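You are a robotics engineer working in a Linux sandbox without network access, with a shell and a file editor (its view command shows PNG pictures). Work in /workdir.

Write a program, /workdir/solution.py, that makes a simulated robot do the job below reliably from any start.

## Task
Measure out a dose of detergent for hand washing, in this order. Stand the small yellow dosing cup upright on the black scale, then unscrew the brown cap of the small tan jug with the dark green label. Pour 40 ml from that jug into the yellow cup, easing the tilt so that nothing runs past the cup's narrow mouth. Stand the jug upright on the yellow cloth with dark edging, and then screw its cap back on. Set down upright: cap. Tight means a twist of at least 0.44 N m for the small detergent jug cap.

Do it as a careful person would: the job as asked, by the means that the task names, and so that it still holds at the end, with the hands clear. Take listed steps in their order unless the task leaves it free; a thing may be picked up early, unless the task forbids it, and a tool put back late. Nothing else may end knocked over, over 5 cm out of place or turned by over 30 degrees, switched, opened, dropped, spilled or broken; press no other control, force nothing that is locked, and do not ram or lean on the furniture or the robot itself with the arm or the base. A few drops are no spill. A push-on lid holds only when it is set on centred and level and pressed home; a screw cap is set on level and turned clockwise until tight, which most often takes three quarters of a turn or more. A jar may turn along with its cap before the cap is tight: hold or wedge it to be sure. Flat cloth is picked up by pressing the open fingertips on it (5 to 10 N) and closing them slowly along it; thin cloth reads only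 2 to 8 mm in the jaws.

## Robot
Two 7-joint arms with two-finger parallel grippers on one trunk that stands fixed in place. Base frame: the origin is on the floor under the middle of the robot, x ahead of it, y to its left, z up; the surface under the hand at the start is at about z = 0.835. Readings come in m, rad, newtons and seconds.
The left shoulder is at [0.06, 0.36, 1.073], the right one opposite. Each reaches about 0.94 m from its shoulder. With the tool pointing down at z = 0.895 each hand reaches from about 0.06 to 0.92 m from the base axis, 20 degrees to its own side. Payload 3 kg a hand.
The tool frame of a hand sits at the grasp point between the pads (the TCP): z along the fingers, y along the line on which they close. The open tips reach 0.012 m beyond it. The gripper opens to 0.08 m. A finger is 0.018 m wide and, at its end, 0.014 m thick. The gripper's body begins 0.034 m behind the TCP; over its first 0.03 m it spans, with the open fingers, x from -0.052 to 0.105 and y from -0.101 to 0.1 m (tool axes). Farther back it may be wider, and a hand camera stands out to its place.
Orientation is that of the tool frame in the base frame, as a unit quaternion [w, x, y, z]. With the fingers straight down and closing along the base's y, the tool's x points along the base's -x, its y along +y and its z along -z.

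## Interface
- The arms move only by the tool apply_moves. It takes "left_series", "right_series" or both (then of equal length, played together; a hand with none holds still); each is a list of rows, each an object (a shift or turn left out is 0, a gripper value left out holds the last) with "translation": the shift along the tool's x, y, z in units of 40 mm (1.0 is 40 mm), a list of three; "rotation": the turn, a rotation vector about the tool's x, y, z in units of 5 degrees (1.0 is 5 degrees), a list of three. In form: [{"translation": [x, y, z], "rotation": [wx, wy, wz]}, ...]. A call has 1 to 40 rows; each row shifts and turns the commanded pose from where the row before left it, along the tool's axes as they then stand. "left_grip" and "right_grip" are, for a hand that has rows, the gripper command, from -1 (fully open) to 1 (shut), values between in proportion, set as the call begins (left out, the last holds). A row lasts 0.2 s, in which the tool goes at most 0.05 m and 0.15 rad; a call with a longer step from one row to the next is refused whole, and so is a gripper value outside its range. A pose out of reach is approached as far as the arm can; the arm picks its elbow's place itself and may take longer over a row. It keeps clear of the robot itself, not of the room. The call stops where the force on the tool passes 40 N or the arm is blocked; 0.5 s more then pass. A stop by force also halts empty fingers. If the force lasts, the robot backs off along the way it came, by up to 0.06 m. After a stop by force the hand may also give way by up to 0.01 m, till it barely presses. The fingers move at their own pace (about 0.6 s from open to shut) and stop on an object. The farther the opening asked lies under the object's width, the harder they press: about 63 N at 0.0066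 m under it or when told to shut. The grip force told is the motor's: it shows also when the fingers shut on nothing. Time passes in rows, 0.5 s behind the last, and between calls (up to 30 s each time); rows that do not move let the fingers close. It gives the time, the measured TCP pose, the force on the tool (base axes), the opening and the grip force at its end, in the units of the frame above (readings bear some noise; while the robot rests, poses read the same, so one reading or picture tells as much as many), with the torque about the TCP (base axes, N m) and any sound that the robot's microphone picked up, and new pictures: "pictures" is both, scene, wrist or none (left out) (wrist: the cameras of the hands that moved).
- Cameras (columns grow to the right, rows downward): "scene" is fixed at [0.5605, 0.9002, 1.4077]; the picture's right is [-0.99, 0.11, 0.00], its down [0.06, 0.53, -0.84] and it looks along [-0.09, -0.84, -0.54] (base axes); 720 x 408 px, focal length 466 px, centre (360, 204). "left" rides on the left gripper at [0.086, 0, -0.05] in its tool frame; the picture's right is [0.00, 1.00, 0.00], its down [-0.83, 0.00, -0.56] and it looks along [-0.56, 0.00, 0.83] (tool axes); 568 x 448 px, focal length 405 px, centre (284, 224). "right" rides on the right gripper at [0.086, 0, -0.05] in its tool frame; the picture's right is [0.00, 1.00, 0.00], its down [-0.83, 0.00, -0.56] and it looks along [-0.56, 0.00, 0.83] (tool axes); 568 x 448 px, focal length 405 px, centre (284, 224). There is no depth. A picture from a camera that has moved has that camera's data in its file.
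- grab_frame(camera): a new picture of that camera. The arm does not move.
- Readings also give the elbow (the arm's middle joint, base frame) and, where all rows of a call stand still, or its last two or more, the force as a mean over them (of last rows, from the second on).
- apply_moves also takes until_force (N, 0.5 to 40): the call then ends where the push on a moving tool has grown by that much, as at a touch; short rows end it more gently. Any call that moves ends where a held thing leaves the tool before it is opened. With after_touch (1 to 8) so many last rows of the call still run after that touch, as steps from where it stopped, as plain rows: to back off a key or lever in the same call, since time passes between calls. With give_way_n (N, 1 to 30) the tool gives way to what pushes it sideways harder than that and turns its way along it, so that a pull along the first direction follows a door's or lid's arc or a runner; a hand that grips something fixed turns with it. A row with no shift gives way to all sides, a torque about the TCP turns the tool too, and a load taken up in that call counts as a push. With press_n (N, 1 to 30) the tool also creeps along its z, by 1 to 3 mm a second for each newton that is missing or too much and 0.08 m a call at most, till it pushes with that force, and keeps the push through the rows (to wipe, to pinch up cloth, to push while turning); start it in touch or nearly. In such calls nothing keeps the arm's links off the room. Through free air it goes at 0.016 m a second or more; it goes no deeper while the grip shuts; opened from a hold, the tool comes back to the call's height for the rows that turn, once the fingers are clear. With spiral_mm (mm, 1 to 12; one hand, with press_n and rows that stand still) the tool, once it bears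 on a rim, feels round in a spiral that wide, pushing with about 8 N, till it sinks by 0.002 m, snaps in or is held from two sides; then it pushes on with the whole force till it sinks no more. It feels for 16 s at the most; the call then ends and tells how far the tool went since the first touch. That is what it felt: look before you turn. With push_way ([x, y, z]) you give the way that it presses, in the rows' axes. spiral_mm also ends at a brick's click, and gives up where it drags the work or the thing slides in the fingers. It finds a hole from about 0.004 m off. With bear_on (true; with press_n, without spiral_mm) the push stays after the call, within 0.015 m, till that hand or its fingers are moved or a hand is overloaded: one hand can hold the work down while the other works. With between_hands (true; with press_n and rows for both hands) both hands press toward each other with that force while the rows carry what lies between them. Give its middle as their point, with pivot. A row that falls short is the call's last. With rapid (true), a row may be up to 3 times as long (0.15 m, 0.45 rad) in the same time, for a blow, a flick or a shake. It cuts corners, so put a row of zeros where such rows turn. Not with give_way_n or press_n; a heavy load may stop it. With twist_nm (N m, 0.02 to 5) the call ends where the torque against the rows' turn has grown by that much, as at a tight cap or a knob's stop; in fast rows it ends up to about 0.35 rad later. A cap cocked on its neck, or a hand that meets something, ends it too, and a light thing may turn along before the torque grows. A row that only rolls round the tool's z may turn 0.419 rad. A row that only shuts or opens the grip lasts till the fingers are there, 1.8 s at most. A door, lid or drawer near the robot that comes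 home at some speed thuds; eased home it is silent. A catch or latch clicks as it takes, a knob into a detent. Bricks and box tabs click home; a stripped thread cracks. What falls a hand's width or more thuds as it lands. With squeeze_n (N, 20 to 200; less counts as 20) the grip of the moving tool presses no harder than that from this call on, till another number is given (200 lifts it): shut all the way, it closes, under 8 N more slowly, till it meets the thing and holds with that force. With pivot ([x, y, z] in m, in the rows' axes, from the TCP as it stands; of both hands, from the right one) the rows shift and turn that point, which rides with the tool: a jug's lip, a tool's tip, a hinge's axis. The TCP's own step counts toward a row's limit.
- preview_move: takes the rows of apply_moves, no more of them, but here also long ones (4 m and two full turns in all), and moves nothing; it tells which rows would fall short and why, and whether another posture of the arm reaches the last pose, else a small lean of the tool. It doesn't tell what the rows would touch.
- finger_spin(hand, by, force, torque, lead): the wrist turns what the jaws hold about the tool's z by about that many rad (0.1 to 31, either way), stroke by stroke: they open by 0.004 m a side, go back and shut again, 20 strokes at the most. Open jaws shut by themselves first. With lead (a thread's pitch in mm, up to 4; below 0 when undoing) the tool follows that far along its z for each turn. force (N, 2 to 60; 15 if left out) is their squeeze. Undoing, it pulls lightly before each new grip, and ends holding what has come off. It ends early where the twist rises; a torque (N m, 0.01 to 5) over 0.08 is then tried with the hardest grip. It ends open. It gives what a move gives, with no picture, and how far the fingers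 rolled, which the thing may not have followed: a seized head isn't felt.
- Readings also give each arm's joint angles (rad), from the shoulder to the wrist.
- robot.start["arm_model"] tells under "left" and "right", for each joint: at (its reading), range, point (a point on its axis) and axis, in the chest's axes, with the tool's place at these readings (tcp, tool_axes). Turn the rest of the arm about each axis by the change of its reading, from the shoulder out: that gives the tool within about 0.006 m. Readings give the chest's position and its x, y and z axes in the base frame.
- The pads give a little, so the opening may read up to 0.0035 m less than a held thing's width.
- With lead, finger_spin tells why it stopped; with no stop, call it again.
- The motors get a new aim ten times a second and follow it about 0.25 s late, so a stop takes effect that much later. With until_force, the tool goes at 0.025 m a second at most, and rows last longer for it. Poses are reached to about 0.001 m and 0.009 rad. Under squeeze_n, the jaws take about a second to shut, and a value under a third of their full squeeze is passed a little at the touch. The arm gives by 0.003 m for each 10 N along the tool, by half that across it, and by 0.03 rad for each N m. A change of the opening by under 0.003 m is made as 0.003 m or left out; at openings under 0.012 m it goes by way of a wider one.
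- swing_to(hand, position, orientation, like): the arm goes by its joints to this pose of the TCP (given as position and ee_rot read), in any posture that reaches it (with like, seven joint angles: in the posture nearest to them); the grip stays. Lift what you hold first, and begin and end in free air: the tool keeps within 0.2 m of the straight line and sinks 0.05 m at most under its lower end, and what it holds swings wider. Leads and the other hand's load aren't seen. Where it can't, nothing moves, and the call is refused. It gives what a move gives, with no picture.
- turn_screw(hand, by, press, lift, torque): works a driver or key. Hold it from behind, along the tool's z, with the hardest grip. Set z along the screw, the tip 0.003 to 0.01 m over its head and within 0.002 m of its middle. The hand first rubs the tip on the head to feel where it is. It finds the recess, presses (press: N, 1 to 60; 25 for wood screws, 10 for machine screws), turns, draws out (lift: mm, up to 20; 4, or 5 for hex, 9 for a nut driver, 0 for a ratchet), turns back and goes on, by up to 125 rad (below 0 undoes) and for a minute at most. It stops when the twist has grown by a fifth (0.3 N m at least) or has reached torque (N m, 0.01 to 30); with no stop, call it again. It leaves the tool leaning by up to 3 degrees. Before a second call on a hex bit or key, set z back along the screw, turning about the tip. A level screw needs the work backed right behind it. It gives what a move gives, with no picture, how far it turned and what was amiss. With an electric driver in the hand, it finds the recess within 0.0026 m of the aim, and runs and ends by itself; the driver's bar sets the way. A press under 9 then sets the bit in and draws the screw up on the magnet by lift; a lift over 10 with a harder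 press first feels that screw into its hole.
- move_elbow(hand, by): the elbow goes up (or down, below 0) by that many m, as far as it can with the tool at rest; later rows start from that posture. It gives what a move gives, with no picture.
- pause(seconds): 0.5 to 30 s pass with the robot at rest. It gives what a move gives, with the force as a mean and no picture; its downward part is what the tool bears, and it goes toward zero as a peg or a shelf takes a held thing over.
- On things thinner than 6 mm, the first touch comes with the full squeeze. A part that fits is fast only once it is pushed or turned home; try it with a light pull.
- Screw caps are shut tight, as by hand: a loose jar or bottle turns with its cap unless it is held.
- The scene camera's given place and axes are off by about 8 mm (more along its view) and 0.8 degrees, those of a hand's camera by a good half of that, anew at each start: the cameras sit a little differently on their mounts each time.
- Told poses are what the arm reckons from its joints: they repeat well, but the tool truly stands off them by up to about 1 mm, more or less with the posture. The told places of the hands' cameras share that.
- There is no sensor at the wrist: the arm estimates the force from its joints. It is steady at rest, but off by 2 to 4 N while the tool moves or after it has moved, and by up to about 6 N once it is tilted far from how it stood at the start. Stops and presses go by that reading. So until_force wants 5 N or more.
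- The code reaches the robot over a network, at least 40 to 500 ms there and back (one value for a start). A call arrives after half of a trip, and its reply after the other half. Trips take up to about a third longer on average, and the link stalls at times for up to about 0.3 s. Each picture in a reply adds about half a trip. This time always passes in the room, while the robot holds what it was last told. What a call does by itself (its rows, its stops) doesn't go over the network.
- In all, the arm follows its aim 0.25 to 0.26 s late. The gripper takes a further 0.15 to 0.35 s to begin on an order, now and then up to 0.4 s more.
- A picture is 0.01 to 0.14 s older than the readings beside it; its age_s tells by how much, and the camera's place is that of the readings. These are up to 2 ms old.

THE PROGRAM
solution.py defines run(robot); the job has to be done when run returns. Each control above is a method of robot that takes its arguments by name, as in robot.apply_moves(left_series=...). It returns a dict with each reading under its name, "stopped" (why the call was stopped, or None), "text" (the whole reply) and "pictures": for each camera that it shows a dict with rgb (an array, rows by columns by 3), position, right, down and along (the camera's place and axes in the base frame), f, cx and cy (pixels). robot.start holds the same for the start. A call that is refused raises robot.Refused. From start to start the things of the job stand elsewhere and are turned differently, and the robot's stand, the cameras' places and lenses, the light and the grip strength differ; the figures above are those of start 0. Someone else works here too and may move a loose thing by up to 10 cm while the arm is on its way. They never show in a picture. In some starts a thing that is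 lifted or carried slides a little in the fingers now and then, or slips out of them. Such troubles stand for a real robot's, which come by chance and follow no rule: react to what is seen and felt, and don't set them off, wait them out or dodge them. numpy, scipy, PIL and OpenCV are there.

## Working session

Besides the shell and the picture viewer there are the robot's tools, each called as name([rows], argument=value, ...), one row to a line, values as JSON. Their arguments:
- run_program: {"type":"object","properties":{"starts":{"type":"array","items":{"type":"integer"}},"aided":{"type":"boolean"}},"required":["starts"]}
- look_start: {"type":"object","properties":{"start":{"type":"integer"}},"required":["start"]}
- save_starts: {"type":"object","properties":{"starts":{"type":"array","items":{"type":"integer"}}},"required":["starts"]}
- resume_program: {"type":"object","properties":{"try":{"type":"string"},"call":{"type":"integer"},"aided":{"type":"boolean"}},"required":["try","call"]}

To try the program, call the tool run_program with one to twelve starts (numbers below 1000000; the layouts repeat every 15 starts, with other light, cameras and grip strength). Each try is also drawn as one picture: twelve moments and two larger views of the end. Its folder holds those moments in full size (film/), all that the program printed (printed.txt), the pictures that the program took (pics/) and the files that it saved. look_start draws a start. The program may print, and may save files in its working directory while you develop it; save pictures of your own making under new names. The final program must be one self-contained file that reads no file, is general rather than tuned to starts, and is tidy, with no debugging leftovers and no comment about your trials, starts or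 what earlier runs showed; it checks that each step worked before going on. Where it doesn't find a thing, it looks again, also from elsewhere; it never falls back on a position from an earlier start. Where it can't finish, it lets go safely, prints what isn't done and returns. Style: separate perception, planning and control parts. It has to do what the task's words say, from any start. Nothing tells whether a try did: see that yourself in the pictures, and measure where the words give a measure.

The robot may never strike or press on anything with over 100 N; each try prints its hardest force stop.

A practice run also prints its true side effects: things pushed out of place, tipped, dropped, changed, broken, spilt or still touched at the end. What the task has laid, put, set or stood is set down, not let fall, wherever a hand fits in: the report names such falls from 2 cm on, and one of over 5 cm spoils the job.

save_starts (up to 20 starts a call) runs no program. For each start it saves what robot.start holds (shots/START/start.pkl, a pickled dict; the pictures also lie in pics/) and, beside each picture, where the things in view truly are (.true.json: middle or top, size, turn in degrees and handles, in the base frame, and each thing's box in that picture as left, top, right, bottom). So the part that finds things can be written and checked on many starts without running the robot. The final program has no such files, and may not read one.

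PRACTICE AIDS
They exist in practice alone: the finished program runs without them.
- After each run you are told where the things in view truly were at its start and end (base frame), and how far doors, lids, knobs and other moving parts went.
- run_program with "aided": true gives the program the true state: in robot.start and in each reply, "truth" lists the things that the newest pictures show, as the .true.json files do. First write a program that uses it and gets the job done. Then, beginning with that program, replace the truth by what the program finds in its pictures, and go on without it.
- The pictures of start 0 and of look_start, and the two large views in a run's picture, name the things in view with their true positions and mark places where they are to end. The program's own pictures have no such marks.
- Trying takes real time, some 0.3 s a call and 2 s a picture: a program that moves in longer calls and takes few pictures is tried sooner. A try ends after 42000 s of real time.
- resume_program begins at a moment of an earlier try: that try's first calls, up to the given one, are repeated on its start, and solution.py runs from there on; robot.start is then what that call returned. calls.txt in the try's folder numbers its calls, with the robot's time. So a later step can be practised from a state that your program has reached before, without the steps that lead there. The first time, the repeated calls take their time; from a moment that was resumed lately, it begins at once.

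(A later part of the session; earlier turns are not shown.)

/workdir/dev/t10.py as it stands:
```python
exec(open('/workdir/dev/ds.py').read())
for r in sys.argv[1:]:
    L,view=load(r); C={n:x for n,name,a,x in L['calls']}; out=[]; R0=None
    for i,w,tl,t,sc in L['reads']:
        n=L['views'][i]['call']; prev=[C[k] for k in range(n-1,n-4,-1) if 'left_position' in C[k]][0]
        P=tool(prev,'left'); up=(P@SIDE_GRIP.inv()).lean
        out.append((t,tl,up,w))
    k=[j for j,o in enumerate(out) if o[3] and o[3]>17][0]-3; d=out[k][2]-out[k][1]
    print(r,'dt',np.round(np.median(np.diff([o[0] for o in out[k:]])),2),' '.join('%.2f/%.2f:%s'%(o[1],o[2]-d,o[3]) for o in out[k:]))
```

run_program(starts=[20,21,22,23], aided=true)

```text
start 20: the program ran to its end; ended at 470 s after 328 calls; force stops 0; side effects: none; picture: runs/027_start20/film.png
truly, at the start (base frame, m): dosing cap middle [0.595, 0.305, 0.864], turned 22.0 degrees; powder scale pan top [0.548, 0.45, 0.853], turned -90.0 degrees; small detergent jug middle [0.487, 0.184, 0.923], turned -172.0 degrees; microfibre cloth middle [0.551, 0.03, 0.844], its own corners [[0.499, -0.021, 0.838], [0.665, 0.006, 0.841], [0.605, 0.101, 0.839], [0.441, 0.08, 0.838]], 45% lying open; spray can cap middle [0.522, -0.142, 0.968], turned 70.0 degrees; face mist nozzle middle [0.522, -0.142, 0.964], slid to -0.0 (shut 0.0, open 0.004); small detergent jug cap middle [0.505, 0.186, 1.019], turned -172.0 degrees; spray can middle [0.522, -0.142, 0.895], turned 70.0 degrees; detergent jug cap middle [0.477, -0.312, 1.076], turned -97.0 degrees; powder scale tare button middle [0.444, 0.395, 0.854], slid to -0.0 (shut 0.0, open 0.002); powder scale middle [0.53, 0.45, 0.844], turned -90.0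 degrees; big detergent jug middle [0.473, -0.341, 0.952], turned -97.0 degrees; spray bottle middle [0.82, 0.17, 0.97], turned 110.0 degrees; soap bar middle [0.8, 0.075, 0.848], turned -10.0 degrees
truly, at the end (base frame, m): dosing cap middle [0.548, 0.45, 0.882], turned 38.0 degrees; powder scale pan top [0.548, 0.45, 0.853], turned -90.0 degrees; small detergent jug middle [0.538, 0.012, 0.936], turned -70.0 degrees; microfibre cloth middle [0.551, 0.03, 0.843], its own corners [[0.501, -0.021, 0.838], [0.665, 0.009, 0.841], [0.604, 0.101, 0.839], [0.44, 0.078, 0.838]], 46% lying open; detergent jug cap middle [0.477, -0.312, 1.076], turned -97.0 degrees; big detergent jug middle [0.473, -0.341, 0.952], turned -97.0 degrees; spray can cap middle [0.522, -0.142, 0.968], turned 70.0 degrees; face mist nozzle middle [0.522, -0.142, 0.964], slid to -0.0 (shut 0.0, open 0.004); powder scale middle [0.53, 0.45, 0.844], turned -90.0 degrees; powder scale tare button middle [0.444, 0.395, 0.854], slid to -0.0 (shut 0.0, open 0.002); spray can middle [0.522, -0.142, 0.895], turned 70.0 degrees; hand wash bottle pump middle [0.79, 0.485, 0.996], slid to -0.0 (shut 0.0, open 0.013); small detergent jug cap middle [0.532, 0.03, 1.031], turned -73.0 degrees
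truly, parts that move: face mist nozzle slides from 0 (shut) to 4 (open) mm: -0 at the start, -0 to -0 on the way, -0 at the end; powder scale tare button slides from 0 (shut) to 2 (open) mm: -0 at the start, -0 to -0 on the way, -0 at the end; hand wash bottle pump slides from 0 (shut) to 13 (open) mm: -0 at the start, -0 to -0 on the way, -0 at the end; wax warmer dial turns from 0 (shut) to 120 (open) degrees: 0 at the start, 0 to 0 on the way, 0 at the end; electric toothbrush power button slides from 0 (shut) to 2 (open) mm: -0 at the start, -0 to -0 on the way, -0 at the end
  laid cup [0.623 0.311 0.888]
Trouble: harness
  laid cap [0.524 0.182 0.89 ]
Trouble: harness
  pick cap left [0.535 0.174 0.856] [-0.26 -0.95 -0.17] [-105.   90.] 5.5
  pick cap right [0.535 0.174 0.856] [-0.26 -0.95 -0.17] [75. 66.] 2.0
  pick cap right [0.535 0.174 0.856] [-0.26 -0.95 -0.17] [75. 66.] 2.0
  put cap right [-195.  154.] lean 12
The scale shows 43 g more than with the empty cup: 41.0 ml.
The job is done.
steps [(20, 25), (54, 83), (82, 162), (111, 228), (265, 328), (289, 375), (312, 444), (327, 467)]

start 21: the program ran to its end; ended at 623 s after 360 calls; force stops 0; side effects: none; picture: runs/027_start21/film.png
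truly, at the start (base frame, m): dosing cap middle [0.565, 0.238, 0.864], turned 83.0 degrees; powder scale pan top [0.548, 0.4, 0.853], turned -90.0 degrees; small detergent jug middle [0.504, 0.101, 0.923], turned -150.0 degrees; microfibre cloth middle [0.551, -0.02, 0.844], its own corners [[0.499, -0.071, 0.838], [0.665, -0.044, 0.841], [0.605, 0.051, 0.839], [0.441, 0.03, 0.838]], 45% lying open; spray can cap middle [0.522, -0.192, 0.968], turned 70.0 degrees; face mist nozzle middle [0.522, -0.192, 0.964], slid to -0.0 (shut 0.0, open 0.004); small detergent jug cap middle [0.52, 0.11, 1.019], turned -150.0 degrees; spray can middle [0.522, -0.192, 0.895], turned 70.0 degrees; spray bottle trigger middle [0.833, 0.085, 1.06], turned to -0.0 degrees (shut 0.0, open 20.0); powder scale tare button middle [0.444, 0.345, 0.854], slid to -0.0 (shut 0.0, open 0.002); powder scale middle [0.53, 0.4, 0.844], turned -90.0 degrees; spray bottle middle [0.82, 0.12, 0.97], turned 110.0 degrees; soap bar middle [0.8, 0.025, 0.848], turned -10.0 degrees; big detergent jug middle [0.473, -0.391, 0.952], turned -97.0 degrees; sponge middle [0.69, 0.2, 0.851]; hand wash bottle pump middle [0.79, 0.435, 0.996], slid to -0.0 (shut 0.0, open 0.013)
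truly, at the end (base frame, m): dosing cap middle [0.547, 0.402, 0.882], turned 136.0 degrees; powder scale pan top [0.548, 0.4, 0.853], turned -90.0 degrees; small detergent jug middle [0.539, -0.036, 0.935], turned -71.0 degrees; microfibre cloth middle [0.551, -0.02, 0.843], its own corners [[0.5, -0.072, 0.838], [0.664, -0.043, 0.841], [0.605, 0.049, 0.839], [0.44, 0.029, 0.838]], 45% lying open; detergent jug cap middle [0.477, -0.362, 1.076], turned -97.0 degrees; spray can cap middle [0.522, -0.192, 0.968], turned 70.0 degrees; face mist nozzle middle [0.522, -0.192, 0.964], slid to -0.0 (shut 0.0, open 0.004); big detergent jug middle [0.473, -0.391, 0.952], turned -97.0 degrees; spray can middle [0.522, -0.192, 0.895], turned 70.0 degrees; small detergent jug cap middle [0.533, -0.018, 1.031], turned 173.0 degrees; powder scale middle [0.53, 0.4, 0.844], turned -90.0 degrees; powder scale tare button middle [0.444, 0.345, 0.854], slid to -0.0 (shut 0.0, open 0.002); hand wash bottle pump middle [0.79, 0.435, 0.996], slid to -0.0 (shut 0.0, open 0.013)
truly, parts that move: face mist nozzle slides from 0 (shut) to 4 (open) mm: -0 at the start, -0 to -0 on the way, -0 at the end; spray bottle trigger turns from 0 (shut) to 20 (open) degrees: -0 at the start, -0 to -0 on the way, -0 at the end; powder scale tare button slides from 0 (shut) to 2 (open) mm: -0 at the start, -0 to -0 on the way, -0 at the end; hand wash bottle pump slides from 0 (shut) to 13 (open) mm: -0 at the start, -0 to -0 on the way, -0 at the end; electric toothbrush power button slides from 0 (shut) to 2 (open) mm: -0 at the start, -0 to -0 on the way, -0 at the end; wax warmer dial turns from 0 (shut) to 120 (open) degrees: 0 at the start, 0 to 0 on the way, 0 at the end
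  none: confirm CUP_LOOK v 10 ['close_in', 'recognise'] ([0.489, 0.226, 0.864], 0)
  laid cup [0.503 0.2   0.888]
Trouble: harness
  put cup left [-15.  66.] lean 0
  laid cap [0.556 0.224 0.889]
Trouble: harness
  pick cap left [0.503 0.293 0.856] [-0.69 -0.71 -0.17] [ 46. 102.] 14.6
  pick cap right [0.503 0.293 0.856] [-0.69 -0.71 -0.17] [46. 94.] 20.4
  pick cap left [0.503 0.293 0.856] [-0.69 -0.71 -0.17] [ 46. 102.] 14.6
  put cap left [-25. 102.] lean 100
  pick cap left [0.58  0.11  0.856] [-0.89  0.42 -0.17] [-25.  66.] 1.9
  pick cap right [0.58  0.11  0.856] [-0.89  0.42 -0.17] [-25.  66.] 2.1
  pick cap right [0.58  0.11  0.856] [-0.89  0.42 -0.17] [-25.  66.] 2.1
  put cap right [-198.  153.] lean 13
The scale shows 42 g more than with the empty cup: 40.0 ml.
The job is done.
steps [(20, 28), (65, 115), (93, 203), (157, 355), (295, 472), (320, 528), (344, 594), (359, 620)]

start 22: the program ran to its end; ended at 513 s after 313 calls; force stops 0; side effects: none; picture: runs/027_start22/film.png
truly, at the start (base frame, m): dosing cap middle [0.467, 0.3, 0.864], turned -63.0 degrees; powder scale pan top [0.548, 0.45, 0.853], turned -90.0 degrees; small detergent jug middle [0.494, 0.182, 0.923], turned -141.0 degrees; microfibre cloth middle [0.551, 0.03, 0.844], its own corners [[0.499, -0.021, 0.838], [0.665, 0.006, 0.841], [0.605, 0.101, 0.839], [0.441, 0.08, 0.838]], 45% lying open; small detergent jug cap middle [0.508, 0.193, 1.019], turned -141.0 degrees; spray can cap middle [0.522, -0.142, 0.968], turned 70.0 degrees; face mist nozzle middle [0.522, -0.142, 0.964], slid to -0.0 (shut 0.0, open 0.004); powder scale middle [0.53, 0.45, 0.844], turned -90.0 degrees; powder scale tare button middle [0.444, 0.395, 0.854], slid to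 -0.0 (shut 0.0, open 0.002); hand wash bottle pump middle [0.79, 0.485, 0.996], slid to -0.0 (shut 0.0, open 0.013); spray bottle trigger middle [0.833, 0.136, 1.06], turned to -0.0 degrees (shut 0.0, open 20.0); spray can middle [0.522, -0.142, 0.895], turned 70.0 degrees; wax tin middle [0.72, 0.41, 0.848], turned -90.0 degrees; penlight battery middle [0.718, 0.587, 0.842], turned 9.0 degrees; penlight battery middle [0.71, 0.62, 0.842], turned 4.0 degrees; hand wash bottle middle [0.8, 0.485, 0.902], turned -90.0 degrees
truly, at the end (base frame, m): dosing cap middle [0.549, 0.454, 0.882], turned 3.0 degrees; powder scale pan top [0.548, 0.45, 0.853], turned -90.0 degrees; small detergent jug middle [0.543, 0.014, 0.935], turned -70.0 degrees; microfibre cloth middle [0.551, 0.03, 0.843], its own corners [[0.499, -0.021, 0.838], [0.665, 0.007, 0.841], [0.605, 0.099, 0.839], [0.44, 0.079, 0.838]], 45% lying open; detergent jug cap middle [0.477, -0.312, 1.076], turned -97.0 degrees; big detergent jug middle [0.473, -0.341, 0.952], turned -97.0 degrees; spray can cap middle [0.522, -0.142, 0.968], turned 70.0 degrees; face mist nozzle middle [0.522, -0.142, 0.964], slid to -0.0 (shut 0.0, open 0.004); powder scale middle [0.53, 0.45, 0.844], turned -90.0 degrees; powder scale tare button middle [0.444, 0.395, 0.854], slid to -0.0 (shut 0.0, open 0.002); spray can middle [0.522, -0.142, 0.895], turned 70.0 degrees; hand wash bottle pump middle [0.79, 0.485, 0.996], slid to -0.0 (shut 0.0, open 0.013); small detergent jug cap middle [0.536, 0.033, 1.031], turned -176.0 degrees
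truly, parts that move: face mist nozzle slides from 0 (shut) to 4 (open) mm: -0 at the start, -0 to -0 on the way, -0 at the end; powder scale tare button slides from 0 (shut) to 2 (open) mm: -0 at the start, -0 to -0 on the way, -0 at the end; hand wash bottle pump slides from 0 (shut) to 13 (open) mm: -0 at the start, -0 to -0 on the way, -0 at the end; spray bottle trigger turns from 0 (shut) to 20 (open) degrees: -0 at the start, -0 to -0 on the way, -0 at the end; wax warmer dial turns from 0 (shut) to 120 (open) degrees: 0 at the start, 0 to 0 on the way, 0 at the end; make-up drawer slides from 0 (shut) to 608 (open) mm: 0 at the start, 0 to 0 on the way, 0 at the end; electric toothbrush power button slides from 0 (shut) to 2 (open) mm: -0 at the start, -0 to -0 on the way, -0 at the end
  off: find SCALE_LOOK v 8 [1.1, 3.1, 2.1] 0.4 lean 2.5 0 ['_atth', 'survey']
  laid cup [0.487 0.29  0.882]
Trouble: harness
  off: confirm SCALE_LOOK v 13 [1.1, 3.0, 2.1] 0.4 lean 2.5 0 ['locate', 'recognise']
  put cup left [-15.  66.] lean 0
  off: confirm SCALE_LOOK v 18 [1.6, 2.4, 2.1] 0.2 lean 2.5 0 ['locate', 'recognise']
  laid cap [0.603 0.216 0.89 ]
Trouble: harness
  off: find CAP_LOOK v 26 [2.8, 2.1, 0.3] 0.0 lean 100.0 97 ['seek', 'search']
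  pick cap left [0.62  0.174 0.856] [-0.94 -0.28 -0.17] [16. 66.] 2.0
  pick cap right [0.62  0.174 0.856] [-0.94 -0.28 -0.17] [16. 66.] 1.8
  pick cap right [0.62  0.174 0.856] [-0.94 -0.28 -0.17] [16. 66.] 1.8
  off: confirm CAP_LOOK v 27 [4.5, 0.3, 0.3] 0.0 lean 100.0 97 ['close_in', 'recognise']
  off: confirm CAP_LOOK v 28 [5.7, 1.0, 0.3] 0.0 lean 100.0 97 ['close_in', 'recognise']
  put cap right [-195.  152.] lean 14
The scale shows 42 g more than with the empty cup: 40.0 ml.
The job is done.
steps [(20, 27), (54, 96), (83, 180), (112, 251), (250, 362), (274, 412), (297, 484), (312, 510)]

start 23: the program ran to its end; ended at 468 s after 332 calls; force stops 0; side effects: none; picture: runs/027_start23/film.png
truly, at the start (base frame, m): dosing cap middle [0.49, 0.255, 0.864], turned -149.0 degrees; powder scale pan top [0.598, 0.45, 0.853], turned -90.0 degrees; small detergent jug middle [0.492, 0.144, 0.923], turned 175.0 degrees; microfibre cloth middle [0.601, 0.03, 0.844], its own corners [[0.549, -0.021, 0.838], [0.715, 0.006, 0.841], [0.655, 0.101, 0.839], [0.491, 0.08, 0.838]], 45% lying open; small detergent jug cap middle [0.51, 0.142, 1.019], turned 175.0 degrees; spray can cap middle [0.572, -0.142, 0.968], turned 70.0 degrees; face mist nozzle middle [0.572, -0.142, 0.964], slid to -0.0 (shut 0.0, open 0.004); hair oil bottle middle [0.864, -0.035, 1.251], turned -93.0 degrees; spray can middle [0.572, -0.142, 0.895], turned 70.0 degrees; powder scale tare button middle [0.494, 0.395, 0.854], slid to -0.0 (shut 0.0, open 0.002); spray bottle trigger middle [0.883, 0.135, 1.06], turned to -0.0 degrees (shut 0.0, open 20.0); powder scale middle [0.58, 0.45, 0.844], turned -90.0 degrees; spray bottle middle [0.87, 0.17, 0.97],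 turned 110.0 degrees
truly, at the end (base frame, m): dosing cap middle [0.598, 0.452, 0.882], turned -152.0 degrees; powder scale pan top [0.598, 0.45, 0.853], turned -90.0 degrees; small detergent jug middle [0.591, 0.014, 0.935], turned -70.0 degrees; microfibre cloth middle [0.601, 0.03, 0.843], its own corners [[0.55, -0.021, 0.838], [0.715, 0.007, 0.841], [0.655, 0.099, 0.839], [0.491, 0.079, 0.838]], 45% lying open; detergent jug cap middle [0.527, -0.312, 1.076], turned -97.0 degrees; big detergent jug middle [0.523, -0.341, 0.952], turned -97.0 degrees; spray can cap middle [0.572, -0.142, 0.968], turned 70.0 degrees; face mist nozzle middle [0.572, -0.142, 0.964], slid to -0.0 (shut 0.0, open 0.004); powder scale tare button middle [0.494, 0.395, 0.854], slid to -0.0 (shut 0.0, open 0.002); powder scale middle [0.58, 0.45, 0.844], turned -90.0 degrees; spray can middle [0.572, -0.142, 0.895], turned 70.0 degrees
truly, parts that move: face mist nozzle slides from 0 (shut) to 4 (open) mm: -0 at the start, -0 to -0 on the way, -0 at the end; powder scale tare button slides from 0 (shut) to 2 (open) mm: -0 at the start, -0 to -0 on the way, -0 at the end; spray bottle trigger turns from 0 (shut) to 20 (open) degrees: -0 at the start, -0 to -0 on the way, -0 at the end; hand wash bottle pump slides from 0 (shut) to 13 (open) mm: -0 at the start, -0 to -0 on the way, -0 at the end; wax warmer dial turns from 0 (shut) to 120 (open) degrees: 0 at the start, 0 to 0 on the way, 0 at the end; make-up drawer slides from 0 (shut) to 608 (open) mm: 0 at the start, 0 to 0 on the way, 0 at the end; electric toothbrush power button slides from 0 (shut) to 2 (open) mm: -0 at the start, -0 to -0 on the way, -0 at the end
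  none: confirm CUP_LOOK v 10 ['close_in', 'recognise'] ([0.576, 0.267, 0.864], 0)
  laid cup [0.584 0.239 0.886]
Trouble: harness
  put cup left [-120.   78.] lean 0
  laid cap [0.589 0.267 0.89 ]
Trouble: harness
  put cap right [25. 79.] lean 1
The scale shows 55 g more than with the empty cup: 52.4 ml.
Not done: keep the dose to 40 ml.
steps [(20, 24), (65, 101), (93, 183), (121, 238), (269, 327), (293, 374), (316, 442), (331, 465)]
```

```bash
cd /workdir/dev; python3 t10.py 027_start23 027_start20 027_start21 027_start22 | cut -c1-1500
```

```text
027_start23 dt 0.9 66.80/66.80:16 67.60/67.48:17 67.85/67.74:17 68.10/67.74:18 68.35/68.21:19 68.60/68.52:20 68.85/68.62:20 69.10/69.01:21 69.35/69.13:22 69.60/69.47:23 69.85/69.91:24 70.10/69.91:26 70.35/70.25:27 70.60/70.25:28 70.85/70.59:29 71.10/70.93:32 71.10/70.88:33 71.10/70.93:35 71.10/70.93:35 71.35/70.93:36 71.60/71.39:36 71.85/71.66:36 72.10/71.79:36 72.35/72.28:36 72.60/72.21:36 72.85/72.57:36 73.10/72.91:36 73.35/72.91:36 73.60/73.28:36 73.85/73.67:36 74.10/73.67:36 74.35/73.98:36 74.60/74.37:36 74.85/74.44:36 75.10/74.88:36 75.35/75.20:36 75.60/75.26:36 75.85/75.63:36 76.10/75.88:36 76.35/75.88:36 76.60/76.26:36 76.85/76.65:36 77.10/76.65:36 77.35/77.16:40 77.35/77.16:58 72.35/72.17:68 72.35/72.41:70 72.35/72.41:70 0.00/0.29:71 0.00/0.29:71
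027_start20 dt 1.0 77.20/77.20:16 78.00/77.91:16 78.80/78.87:17 79.05/79.00:19 79.30/79.50:19 79.55/79.82:21 79.80/80.00:23 79.80/80.00:24 80.05/80.29:25 80.30/80.45:26 80.55/80.73:29 80.55/80.73:31 80.55/80.73:33 80.55/80.73:34 80.55/80.73:34 80.80/80.90:35 81.05/81.30:35 81.30/81.43:37 81.55/81.76:39 81.55/81.76:41 81.55/81.76:41 81.80/81.76:41 82.05/82.21:42 82.30/82.45:45 82.30/82.34:49 77.30/77.48:50 77.30/77.59:51 77.30/77.59:51 80.55/80.67:51 80.80/81.14:52 75.80/76.03:54 75.80/76.18:55 75.80/76.18:55 75.80/76.23:56 75.80/76.23:56 76.00/76.48:58 76.00/76.27:59 76.00/76.27:59 0.00/0.29:59 0.00/0.38:59
027_start21 dt 1.4 74.00/74.00:16 74.80/74.78:17 75.05/74.95:17 75.30/75.20:18 75.55/75.38:20 75.80/75.49:21 76.05/76.21:22 76.30/76.30:25 76.30/76.30:27 76.30/76.30:28 76.30/76.30:29 76.55/76.30:29 76.80/76.85:29 77.05/76.85:32 77.05/76.85:33 77.30/77.15:34 77.55/77.42:37 77.55/77.33:40 77.55/77.33:40 77.80/77.74:41 78.05/77.87:44 78.05/77.87:45 78.05/77.87:45 78.30/78.15:47 78.30/78.15:48 78.30/78.15:48 78.55/78.34:50 78.55/78.34:50 78.55/78.34:50 78.80/78.59:52 73.80/73.74:54 73.80/73.80:54 73.80/73.90:57 73.80/73.90:57 0.00/0.06:58 0.00/0.08:58
027_start22 dt 1.3 70.80/70.80:16 71.60/71.58:17 71.85/71.74:17 72.10/71.97:18 72.35/72.11:18 72.60/72.54:19 72.85/72.65:20 73.10/72.91:20 73.35/73.32:22 73.60/73.45:24 73.60/73.45:24 73.85/73.71:24 74.10/73.98:26 74.35/74.22:28 74.35/74.22:30 74.35/74.22:30 74.60/74.35:30 74.85/74.79:31 75.10/74.89:33 75.35/75.18:36 75.35/75.18:38 75.35/75.18:40 75.35/75.18:41 75.35/75.18:42 75.35/75.18:44 75.35/75.18:45 75.35/75.18:46 75.35/75.18:46 75.60/75.57:47 75.85/75.73:48 75.85/75.73:49 75.85/75.73:49 76.10/75.99:49 76.35/76.17:52 71.35/71.24:54 71.35/71.24:54 71.35/71.53:57 71.35/71.29:57 0.00/0.50:58 0.00/0.47:58
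```

```bash
cd /workdir/dev; ls; wc -l p*.py; cat p5_plan.py
```

```text
build.sh
c1.py
cal.py
ds.py
e1.py
e2.py
e3.py
e4.py
e5.py
e6.py
e7.py
e8.py
ev1.py
ev2.py
ev3.py
ev4.py
ev5.py
ev6.py
geo.py
glyph.py
glyph2.py
glyph3.py
hook.py
k1.py
k2.py
k3.py
kin.py
lg.py
lib0.py
m2.py
m3.py
mock.py
mont.py
old_p5.txt
old_p6.txt
p0_geo.py
p1_things.py
p2_view.py
p3_find.py
p4_read.py
p5_plan.py
p6_ctl.py
p7_job.py
rd.py
shape.py
shape2.py
sub.py
t1.py
t10.py
t2.py
t3.py
t4.py
t5.py
t6.py
t7.py
t8.py
t9.py
tab.py
v1.py
viz.py
w1.py
w2.py
w3.py
x1.py
x2.py
  122 p0_geo.py
  120 p1_things.py
  158 p2_view.py
  184 p3_find.py
   79 p4_read.py
  337 p5_plan.py
  178 p6_ctl.py
  500 p7_job.py
 1678 total


# ============================================================================ planning

SHOULDERS = {"left": np.array([0.06, 0.36, 1.073]), "right": np.array([0.06, -0.36, 1.073])}
PARKED = {"left": Pose([0.42, 0.58, 1.2], tool_axes(0)), "right": Pose([0.42, -0.34, 1.24], tool_axes(0))}
EASY_AZIMUTH = {"left": -15, "right": 25}
CLEAR_Z = COUNTER_Z + 0.26  # a hand above this passes over the jug, even with the cup in its jaws

# Pictures that cover the counter in front of the arms: point looked at, azimuth, dip, distance.
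OVERVIEW = {
    "right": [((0.55, 0.05, 0.88), -35, 98, 0.42), ((0.56, 0.11, 0.92), 10, 103, 0.42),
              ((0.53, 0.16, 0.89), 40, 85, 0.44), ((0.50, 0.28, 0.84), 65, 94, 0.42)],
    "left": [((0.53, 0.36, 0.84), 45, 90, 0.43), ((0.53, 0.42, 0.84), 0, 100, 0.44), ((0.53, 0.32, 0.84), -35, 88, 0.48),
             ((0.56, 0.16, 0.93), -60, 100, 0.42), ((0.56, 0.18, 0.93), -5, 105, 0.42)],
}
WORKSPACE = (0.55, 0.28), 0.38  # middle and half width
SEARCH_PLACES = {"left": [(0.55, 0.25), (0.55, 0.45), (0.55, 0.7), (0.55, 0.0)], "right": [(0.55, 0.25), (0.55, 0.05), (0.55, -0.15), (0.55, 0.45)]}

SIDE_GRIP = Pose([-0.0175, 0, FLANK_GRIP.z], tool_axes(0, 20))  # on the jug's flanks, from the side without the handle

# The jug's yaw at each of its stations, and the heading of the pour from the handle's.
OPENING_YAW, WAITING_YAW, POURING_YAW, RESTING_YAW, POUR_HEADING = -85, -75, -110, -70, 55
POUR_POINT = 0.013 * heading(POUR_HEADING) + 0.157 * UP  # where the stream leaves the jug
JUG_POINTS = solid(JUG)
RIGHTS_ITSELF = 22  # the lean from which cup and cap safely rock onto their feet


def overreach(side, tool):
    """How far the wrist would lie beyond the arm's easy reach."""
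    wrist = tool.inv()(SHOULDERS[side]) + [0, 0, 0.21]
    return max(0, np.hypot(wrist[2], np.linalg.norm(wrist[:2]) - 0.088) - 0.695)


def within_reach(side, tool):
    """The pose, drawn toward the shoulder if need be."""
    return tool.shifted(-1.2 * overreach(side, tool) * heading(bearing(tool.p - SHOULDERS[side])))


def azimuth_range(side, place):
    """How far the wrist turns a downward tool at a place."""
    return bearing(place.p - SHOULDERS[side]) + np.array({"left": (-180, 85), "right": (-85, 180)}[side])


def unwrapped(azimuth, low, high):
    return (low + high) / 2 + wrap(azimuth - (low + high) / 2)


# ---------------------------------------------------------------------------- where to look from

def camera_at(target, azimuth, dip, distance):
    """Tool pose from which the hand's camera looks at a point."""
    camera = Pose(R=tool_axes(azimuth, dip)) @ CAMERA_ON_TOOL
    return Pose(np.asarray(target) - distance * camera.R[:, 2] - camera.p, tool_axes(azimuth, dip))


def looks_around(side, place, over_load):
    """Tool poses for pictures of one place from three sides; over a load in the jaws, the camera aims farther ahead."""
    poses = [camera_at([*place[:2], COUNTER_Z + 0.06], EASY_AZIMUTH[side] + offset, dip, 0.37) for offset, dip in ((50, 92), (0, 108), (-50, 92))]
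    return [within_reach(side, pose @ Pose(R=turn([0, 1, 0], -12 * over_load))) for pose in poses]


def watching_poses(scale):
    """Tool poses from which the right camera sees display, cup and jug at once; the closest come first."""
    target = scale([0.05, 0.02, 0.075])
    return [camera_at(target, *choice) for choice in ((85, 62, 0.32), (90, 55, 0.34), (75, 66, 0.35))]


# ---------------------------------------------------------------------------- where things go

def beside_scale(scale, ahead, left, yaw=0.0):
    return standing(scale([SCALE_MIDDLE + ahead, left, 0]), COUNTER_Z, yaw)


def off_cloth(wanted, cloth, clearance):
    """The place nearest to the one wanted that leaves this much room to the cloth."""
    places = [wanted.shifted([dx, dy, 0]) for dx, dy in product(np.arange(-0.02, 0.051, 0.01), np.arange(-0.05, 0.061, 0.01))]
    return min(places, key=lambda place: place.apart(wanted) + 5 * max(0, clearance - cloth.distance(place.p)))


def opening_place(scale, cloth):
    """Where the jug stands for opening: in both hands' reach, between the scale and the cloth."""
    return off_cloth(beside_scale(scale, -0.05, -0.25, OPENING_YAW), cloth, 0.11)


def cap_place(scale, cloth):
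    """Where the cap waits: in both hands' reach, and well back from the counter's edge."""
    return off_cloth(beside_scale(scale, 0.05, -0.29), cloth, 0.055)


def cap_aside(cloth):
    """Where the right hand holds the cap while the jug is carried."""
    return at_clear_height("right", Pose(cloth.p + [0.05, -0.14, 0], tool_axes(5)))


def waiting_place(scale):
    """Where the jug hangs ready for pouring."""
    return beside_scale(scale, -0.05, 0.18, WAITING_YAW)


def resting_place(cloth):
    """The jug with its heavy end well inside the soft edge of the cloth."""
    return standing(cloth.p + 0.016 * heading(RESTING_YAW), CLOTH_Z, RESTING_YAW)


def stands_at(pose, place, within=0.03):
    return pose.apart(place) < within and abs(pose.p[2] - place.p[2]) < 0.008 and pose.lean < 7


# ---------------------------------------------------------------------------- how to grip, carry and put down

class Room:
    """Where a hand has room: over the front of the counter, clear of the things on it and of the clutter round them."""

    def __init__(self, scale, cloth, things):
        self.into_scale = beside_scale(scale, 0, 0, scale.yaw).inv()
        self.right_end = self.into_scale(cloth.p)[1] - 0.15
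        self.things = cKDTree(np.vstack([thing.pose(solid(thing.shape)) for thing in things] + [np.zeros((1, 3))]))

    def crowding(self, *tools):
        """A cost that sets in as the open hand comes near anything, and is 9 or more where it touches."""
        points = np.vstack([tool(HAND) for tool in tools])
        x, y, z = self.into_scale(points).T
        gaps_and_margins = [
            (self.things.query(points, distance_upper_bound=0.035)[0], 0.035),
            (np.max([np.abs(x) - SCALE_HALF[0], np.abs(y) - SCALE_HALF[1], z - SCALE_HEIGHT], axis=0), 0.004),
            (z, 0.002),
            (SCALE_HALF[0] + 0.135 - x, 0.035),  # bottles and a wall cabinet at the back
            (np.maximum(SCALE_HALF[0] + 0.015 - x, z - 0.036), 0.008),  # low things in front of those
            (np.maximum(y - self.right_end, z - 0.16), 0.02),  # a spray can beyond the cloth
        ]
        return sum(9 * max(0, 1 - gaps.min() / margin) ** 2 for gaps, margin in gaps_and_margins)

    def is_open_between(self, start, goal):
        """Whether the hand can go straight from one pose to the other without more crowding than at the ends."""
        between = [start.shifted(share * (goal.p - start.p)) for share in np.linspace(0.1, 0.9, 9)]
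        return start.gap(goal)[1] < 10 and self.crowding(*between) < self.crowding(start, goal) + 1


def backed_off(tool, distance):
    return tool @ Pose([0, 0, -distance])


def is_low(tool):
    return bool(tool(HAND)[:, 2].min() < CLEAR_Z - 0.005)


def at_clear_height(side, tool):
    return within_reach(side, tool.raised(CLEAR_Z - tool(HAND)[:, 2].min())) if is_low(tool) else tool


def on_axis(pose, height, azimuth, held=Pose(R=tool_axes(0))):
    """Tool pose that puts the TCP, or the foot of what is held, on a thing's axis and in line with it."""
    R = exp_rot(swing_between(tool_axes(azimuth) @ held.R[:, 2], pose.R[:, 2])) @ tool_axes(azimuth)
    return Pose(pose(height * UP) - R @ held.p, R)


def righting_dip(thing, in_hand):
    """The dip at which a held thing stands as near upright as the counter lets the hand go, and the lean that is left."""
    ups = np.array([tool_axes(0, dip)[2] for dip in range(180)])
    room = (HAND @ ups.T).min(0) - (in_hand(np.vstack(thing.shape)) @ ups.T).min(0)
    leans = np.where(room > 0.003, np.degrees(np.arccos(np.clip(ups @ in_hand.R[:, 2], -1, 1))), 180)
    return leans.argmin(), leans.min()


def plan_pick(thing, side, room):
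    """Tool pose that grips the cup or the cap, however it lies, so that it can then be stood up best; and its cost."""
    axis, pose = thing.pose.R[:, 2], thing.pose
    low, high = azimuth_range(side, pose)
    azimuths = EASY_AZIMUTH[side] + np.arange(-270, 271, 15) if abs(axis[2]) > 0.95 else bearing(axis) + np.arange(-360, 361, 180)
    azimuths = azimuths[(low <= azimuths) & (azimuths <= high)]
    points = pose(np.vstack(thing.shape))
    grip_point = pose.p + (thing.grip.z if axis[2] > -0.95 else np.ptp(points[:, 2]) - thing.grip.z) * axis

    def gripping(azimuth, dip):
        tool = Pose(grip_point, tool_axes(azimuth, dip))
        return tool.raised(max(0, points[:, 2].min() + 0.003 - tool(OPEN_FINGERS)[:, 2].min()))

    def cost(choice):
        tool = gripping(*choice)
        way = [backed_off(tool, distance) for distance in (0, 0.05, 0.11)]
        crowding = room.crowding(*way) + 200 * max(overreach(side, pose) for pose in way)
        lean = righting_dip(thing, tool.inv() @ pose)[1]
        second_go = lean / 10 if lean <= RIGHTS_ITSELF else 5
        return crowding + second_go + abs(choice[1] - 90) / 40 + abs(choice[0] - EASY_AZIMUTH[side]) / 200

    best = min(product(azimuths, range(66, 115, 4 if len(azimuths) < 4 else 12)), key=cost)
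    return gripping(*best), cost(best)


def plan_put(thing, place, side, room):
    """Tool pose that stands the held cup or cap on a place. If the grip doesn't allow that, it is laid there for a better one."""
    dip, lean = righting_dip(thing, thing.in_holder)
    wanted, held_dip = tool_angles(thing.holder.pose)
    outward, (low, high) = bearing(place.p - SHOULDERS[side]), azimuth_range(side, place)
    if lean > RIGHTS_ITSELF and thing.pose.lean < 135:
        wanted, dip = wanted + outward - bearing(-thing.pose.R[:, 2]), held_dip
    elif dip < 75:
        wanted = EASY_AZIMUTH[side]
    azimuths = [np.clip(unwrapped(wanted, low, high), low, high), *np.arange(low, high, 15)]
    if dip > 115:  # the arm tips the fingers that far only to its sides
        azimuths = outward + {"left": 1, "right": -1}[side] * np.array([-120, -105, -135, 80])

    def putting(azimuth):
        held = Pose(R=tool_axes(azimuth, dip)) @ thing.in_holder
        return Pose(place.p - [*held.p[:2], held(np.vstack(thing.shape))[:, 2].min()], tool_axes(azimuth, dip))

    def cost(azimuth):
        tool = putting(azimuth)
        return room.crowding(tool, backed_off(tool, 0.07)) + 200 * overreach(side, tool) + abs(azimuth - azimuths[0]) / 100

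    return putting(min(azimuths, key=cost))


def jug_swing(azimuth, jug, goal):
    """Of the jug's turn to a goal, either way round, the part that the left wrist can make from this azimuth."""
    wanted, azimuth = wrap(goal.yaw - jug.yaw), unwrapped(azimuth, *azimuth_range("left", jug))
    swings = [np.clip(azimuth + way, *azimuth_range("left", goal)) - azimuth for way in (wanted, wanted - np.copysign(360, wanted))]
    return min(swings, key=lambda swing: abs(wrap(wanted - swing)))


def plan_top_grip(jug, goal, room):
    """Tool pose that takes the jug by its top so that the wrist can then turn it to its goal."""
    def cost(azimuth):
        wanted = goal.yaw - jug.pose.yaw
        swing = jug_swing(azimuth, jug.pose, goal)
        strain = abs(swing) + max(abs(azimuth + 45), abs(azimuth + swing + 45))
        return room.crowding(on_axis(jug.pose, jug.grip.z, azimuth)) + abs(wrap(wanted - swing)) / 15 + strain / 200

    return on_axis(jug.pose, jug.grip.z, min(np.arange(*azimuth_range("left", jug.pose), 10), key=cost))


def approach_along(grip):
    """The poses to look from on the way to a grip, and those of the last stretch."""
    return [backed_off(grip, 0.11), backed_off(grip, 0.04)], [backed_off(grip, 0.036), grip]


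def approach_flanks(jug):
    """The same for the grip on the jug's flanks."""
    grip = jug @ SIDE_GRIP
    high = jug @ Pose(SIDE_GRIP.p + [-0.09, 0, 0.17], tool_axes(0, 65))
    return [high], [backed_off(grip, 0.07).raised(0.01), backed_off(grip, 0.04), grip]


def flanks_are_open(jug, room):
    return abs(wrap(jug.yaw + 91)) < 29 and room.crowding(*approach_flanks(jug)[1]) < 9


def jug_route(start, goal, cup):
    """Poses of the upright jug that lead to above a goal: low over the counter, and past the cup in front of it."""
    z = COUNTER_Z + 0.052
    lane = [standing([cup.p[0] - 0.084, np.clip(end.p[1], cup.p[1] - 0.25, cup.p[1] + 0.12)], z, -90) for end in (start, goal)]
    return [standing(start.p, z, start.yaw), *(lane if start.apart(goal) > 0.05 else []), standing(goal.p, z, goal.yaw)]


def pouring_tool(tilt, cup, scale, jug_in_hand):
    """Tool pose for a tilt of the jug: it swings in from its waiting place, and pours into the cup from as low as is safe."""
    share = eased(min(tilt / Dosing.FIRST_TILT, 1))
    yaw = WAITING_YAW + share * (POURING_YAW - WAITING_YAW)
    R = turn(np.cross(UP, heading(yaw + POUR_HEADING)), tilt) @ turn(UP, yaw)
    jug = Pose(share * cup.p + (1 - share) * waiting_place(scale)(POUR_POINT) - R @ POUR_POINT, R)
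    tool = jug @ jug_in_hand.inv()
    points = np.vstack([jug(JUG_POINTS), tool(HAND)])
    off_cup = np.linalg.norm(points[:, :2] - cup.p[:2], axis=1) - CUP_RADIUS - 0.01
    off_scale = np.max(np.abs(scale.inv()(points)[:, :2] - [SCALE_MIDDLE, 0]) - SCALE_HALF, axis=1) - 0.01
    floor = np.max([np.full(len(points), COUNTER_Z + 0.018), cup.p[2] + CUP_HEIGHT + 0.016 - np.maximum(off_cup, 0) * 2,
                    COUNTER_Z + SCALE_HEIGHT + 0.023 - np.maximum(off_scale, 0)], axis=0)
    return tool.raised(np.max(floor - points[:, 2]))


def eased(share):
    return share**2 * (3 - 2 * share)


def rows_between(start, goal, pace, roll_near=0.0):
    """Rows for apply_moves along a straight line. The tool rolls the way round that comes nearest to roll_near, in rad."""
    relative = start.R.T @ goal.R
    swing = swing_between(UP, relative[:, 2])
    roll = np.radians(Pose(R=exp_rot(-swing) @ relative).yaw)
    roll += 2 * np.pi * np.round((roll_near - roll) / (2 * np.pi))
    count = max(np.linalg.norm(goal.p - start.p) / pace.step, np.degrees(np.hypot(np.linalg.norm(swing), roll)) / pace.angle, 1)
    shares = eased(np.linspace(0, 1, int(np.ceil(1.5 * count)) + 1)) if pace.eased else np.linspace(0, 1, int(np.ceil(count)) + 1)
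    poses = [Pose(start.p + s * (goal.p - start.p), start.R @ exp_rot(s * swing) @ exp_rot(s * roll * UP)) for s in shares]
    steps = [a.inv() @ b for a, b in zip(poses, poses[1:])]
    return [{"translation": (s.p / 0.04).tolist(), "rotation": (np.degrees(log_rot(s.R)) / 5).tolist()} for s in steps]


# ---------------------------------------------------------------------------- how far to tilt

class Dosing:
    """Chooses the jug's next tilt from the weights read so far, in grams: first for a thin stream, at last for short dips."""

    FIRST_TILT, LAST_TILT, EASE_BACK = 50.0, 100.0, 5.0
    BY_DIPS = 6  # grams

    def __init__(self, dose, empty):
        self.dose, self.empty = dose, empty
        self.tilt, self.poured, self.gain = self.FIRST_TILT, 0, 0.0

    def is_plausible(self, weight):
        """A leap in the weight is a misread display, a touch or a gush: each calls for a halt."""
        return weight is not None and -2 <= weight - self.empty - self.poured <= 9

    def note(self, weight):
        poured = weight - self.empty
        self.gain, self.poured = 0.5 * self.gain + 0.5 * max(poured - self.poured, 0), poured

    def note_rest(self, weight):
        self.poured, self.gain = weight - self.empty, 0.0

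    def fall_back(self):
        """The pour is to go on from a little short of where it was."""
        self.tilt = max(self.tilt - 2, self.FIRST_TILT)

    @property
    def is_enough(self):
        return self.poured >= self.dose - 1

    @property
    def is_near(self):
        """Whether all but the last of the dose is in the cup or on its way there."""
        return self.poured + 1.5 * self.gain >= self.dose - self.BY_DIPS

    def next_tilt(self):
        good_gain = np.clip((self.dose - self.poured) / 8, 0.6, 2.5)
        if self.poured <= 0:
            self.tilt += 0.8
        elif self.gain < 0.6 * good_gain:
            self.tilt += 0.25
        elif self.gain > 2 * good_gain:
            self.tilt -= 0.5
        return self.tilt

    def note_dip(self, weight):
        gain = weight - self.empty - self.poured
        self.tilt += 0.5 if gain < 1 else 0.2 if gain < 2 else 0
        self.note_rest(weight)
```

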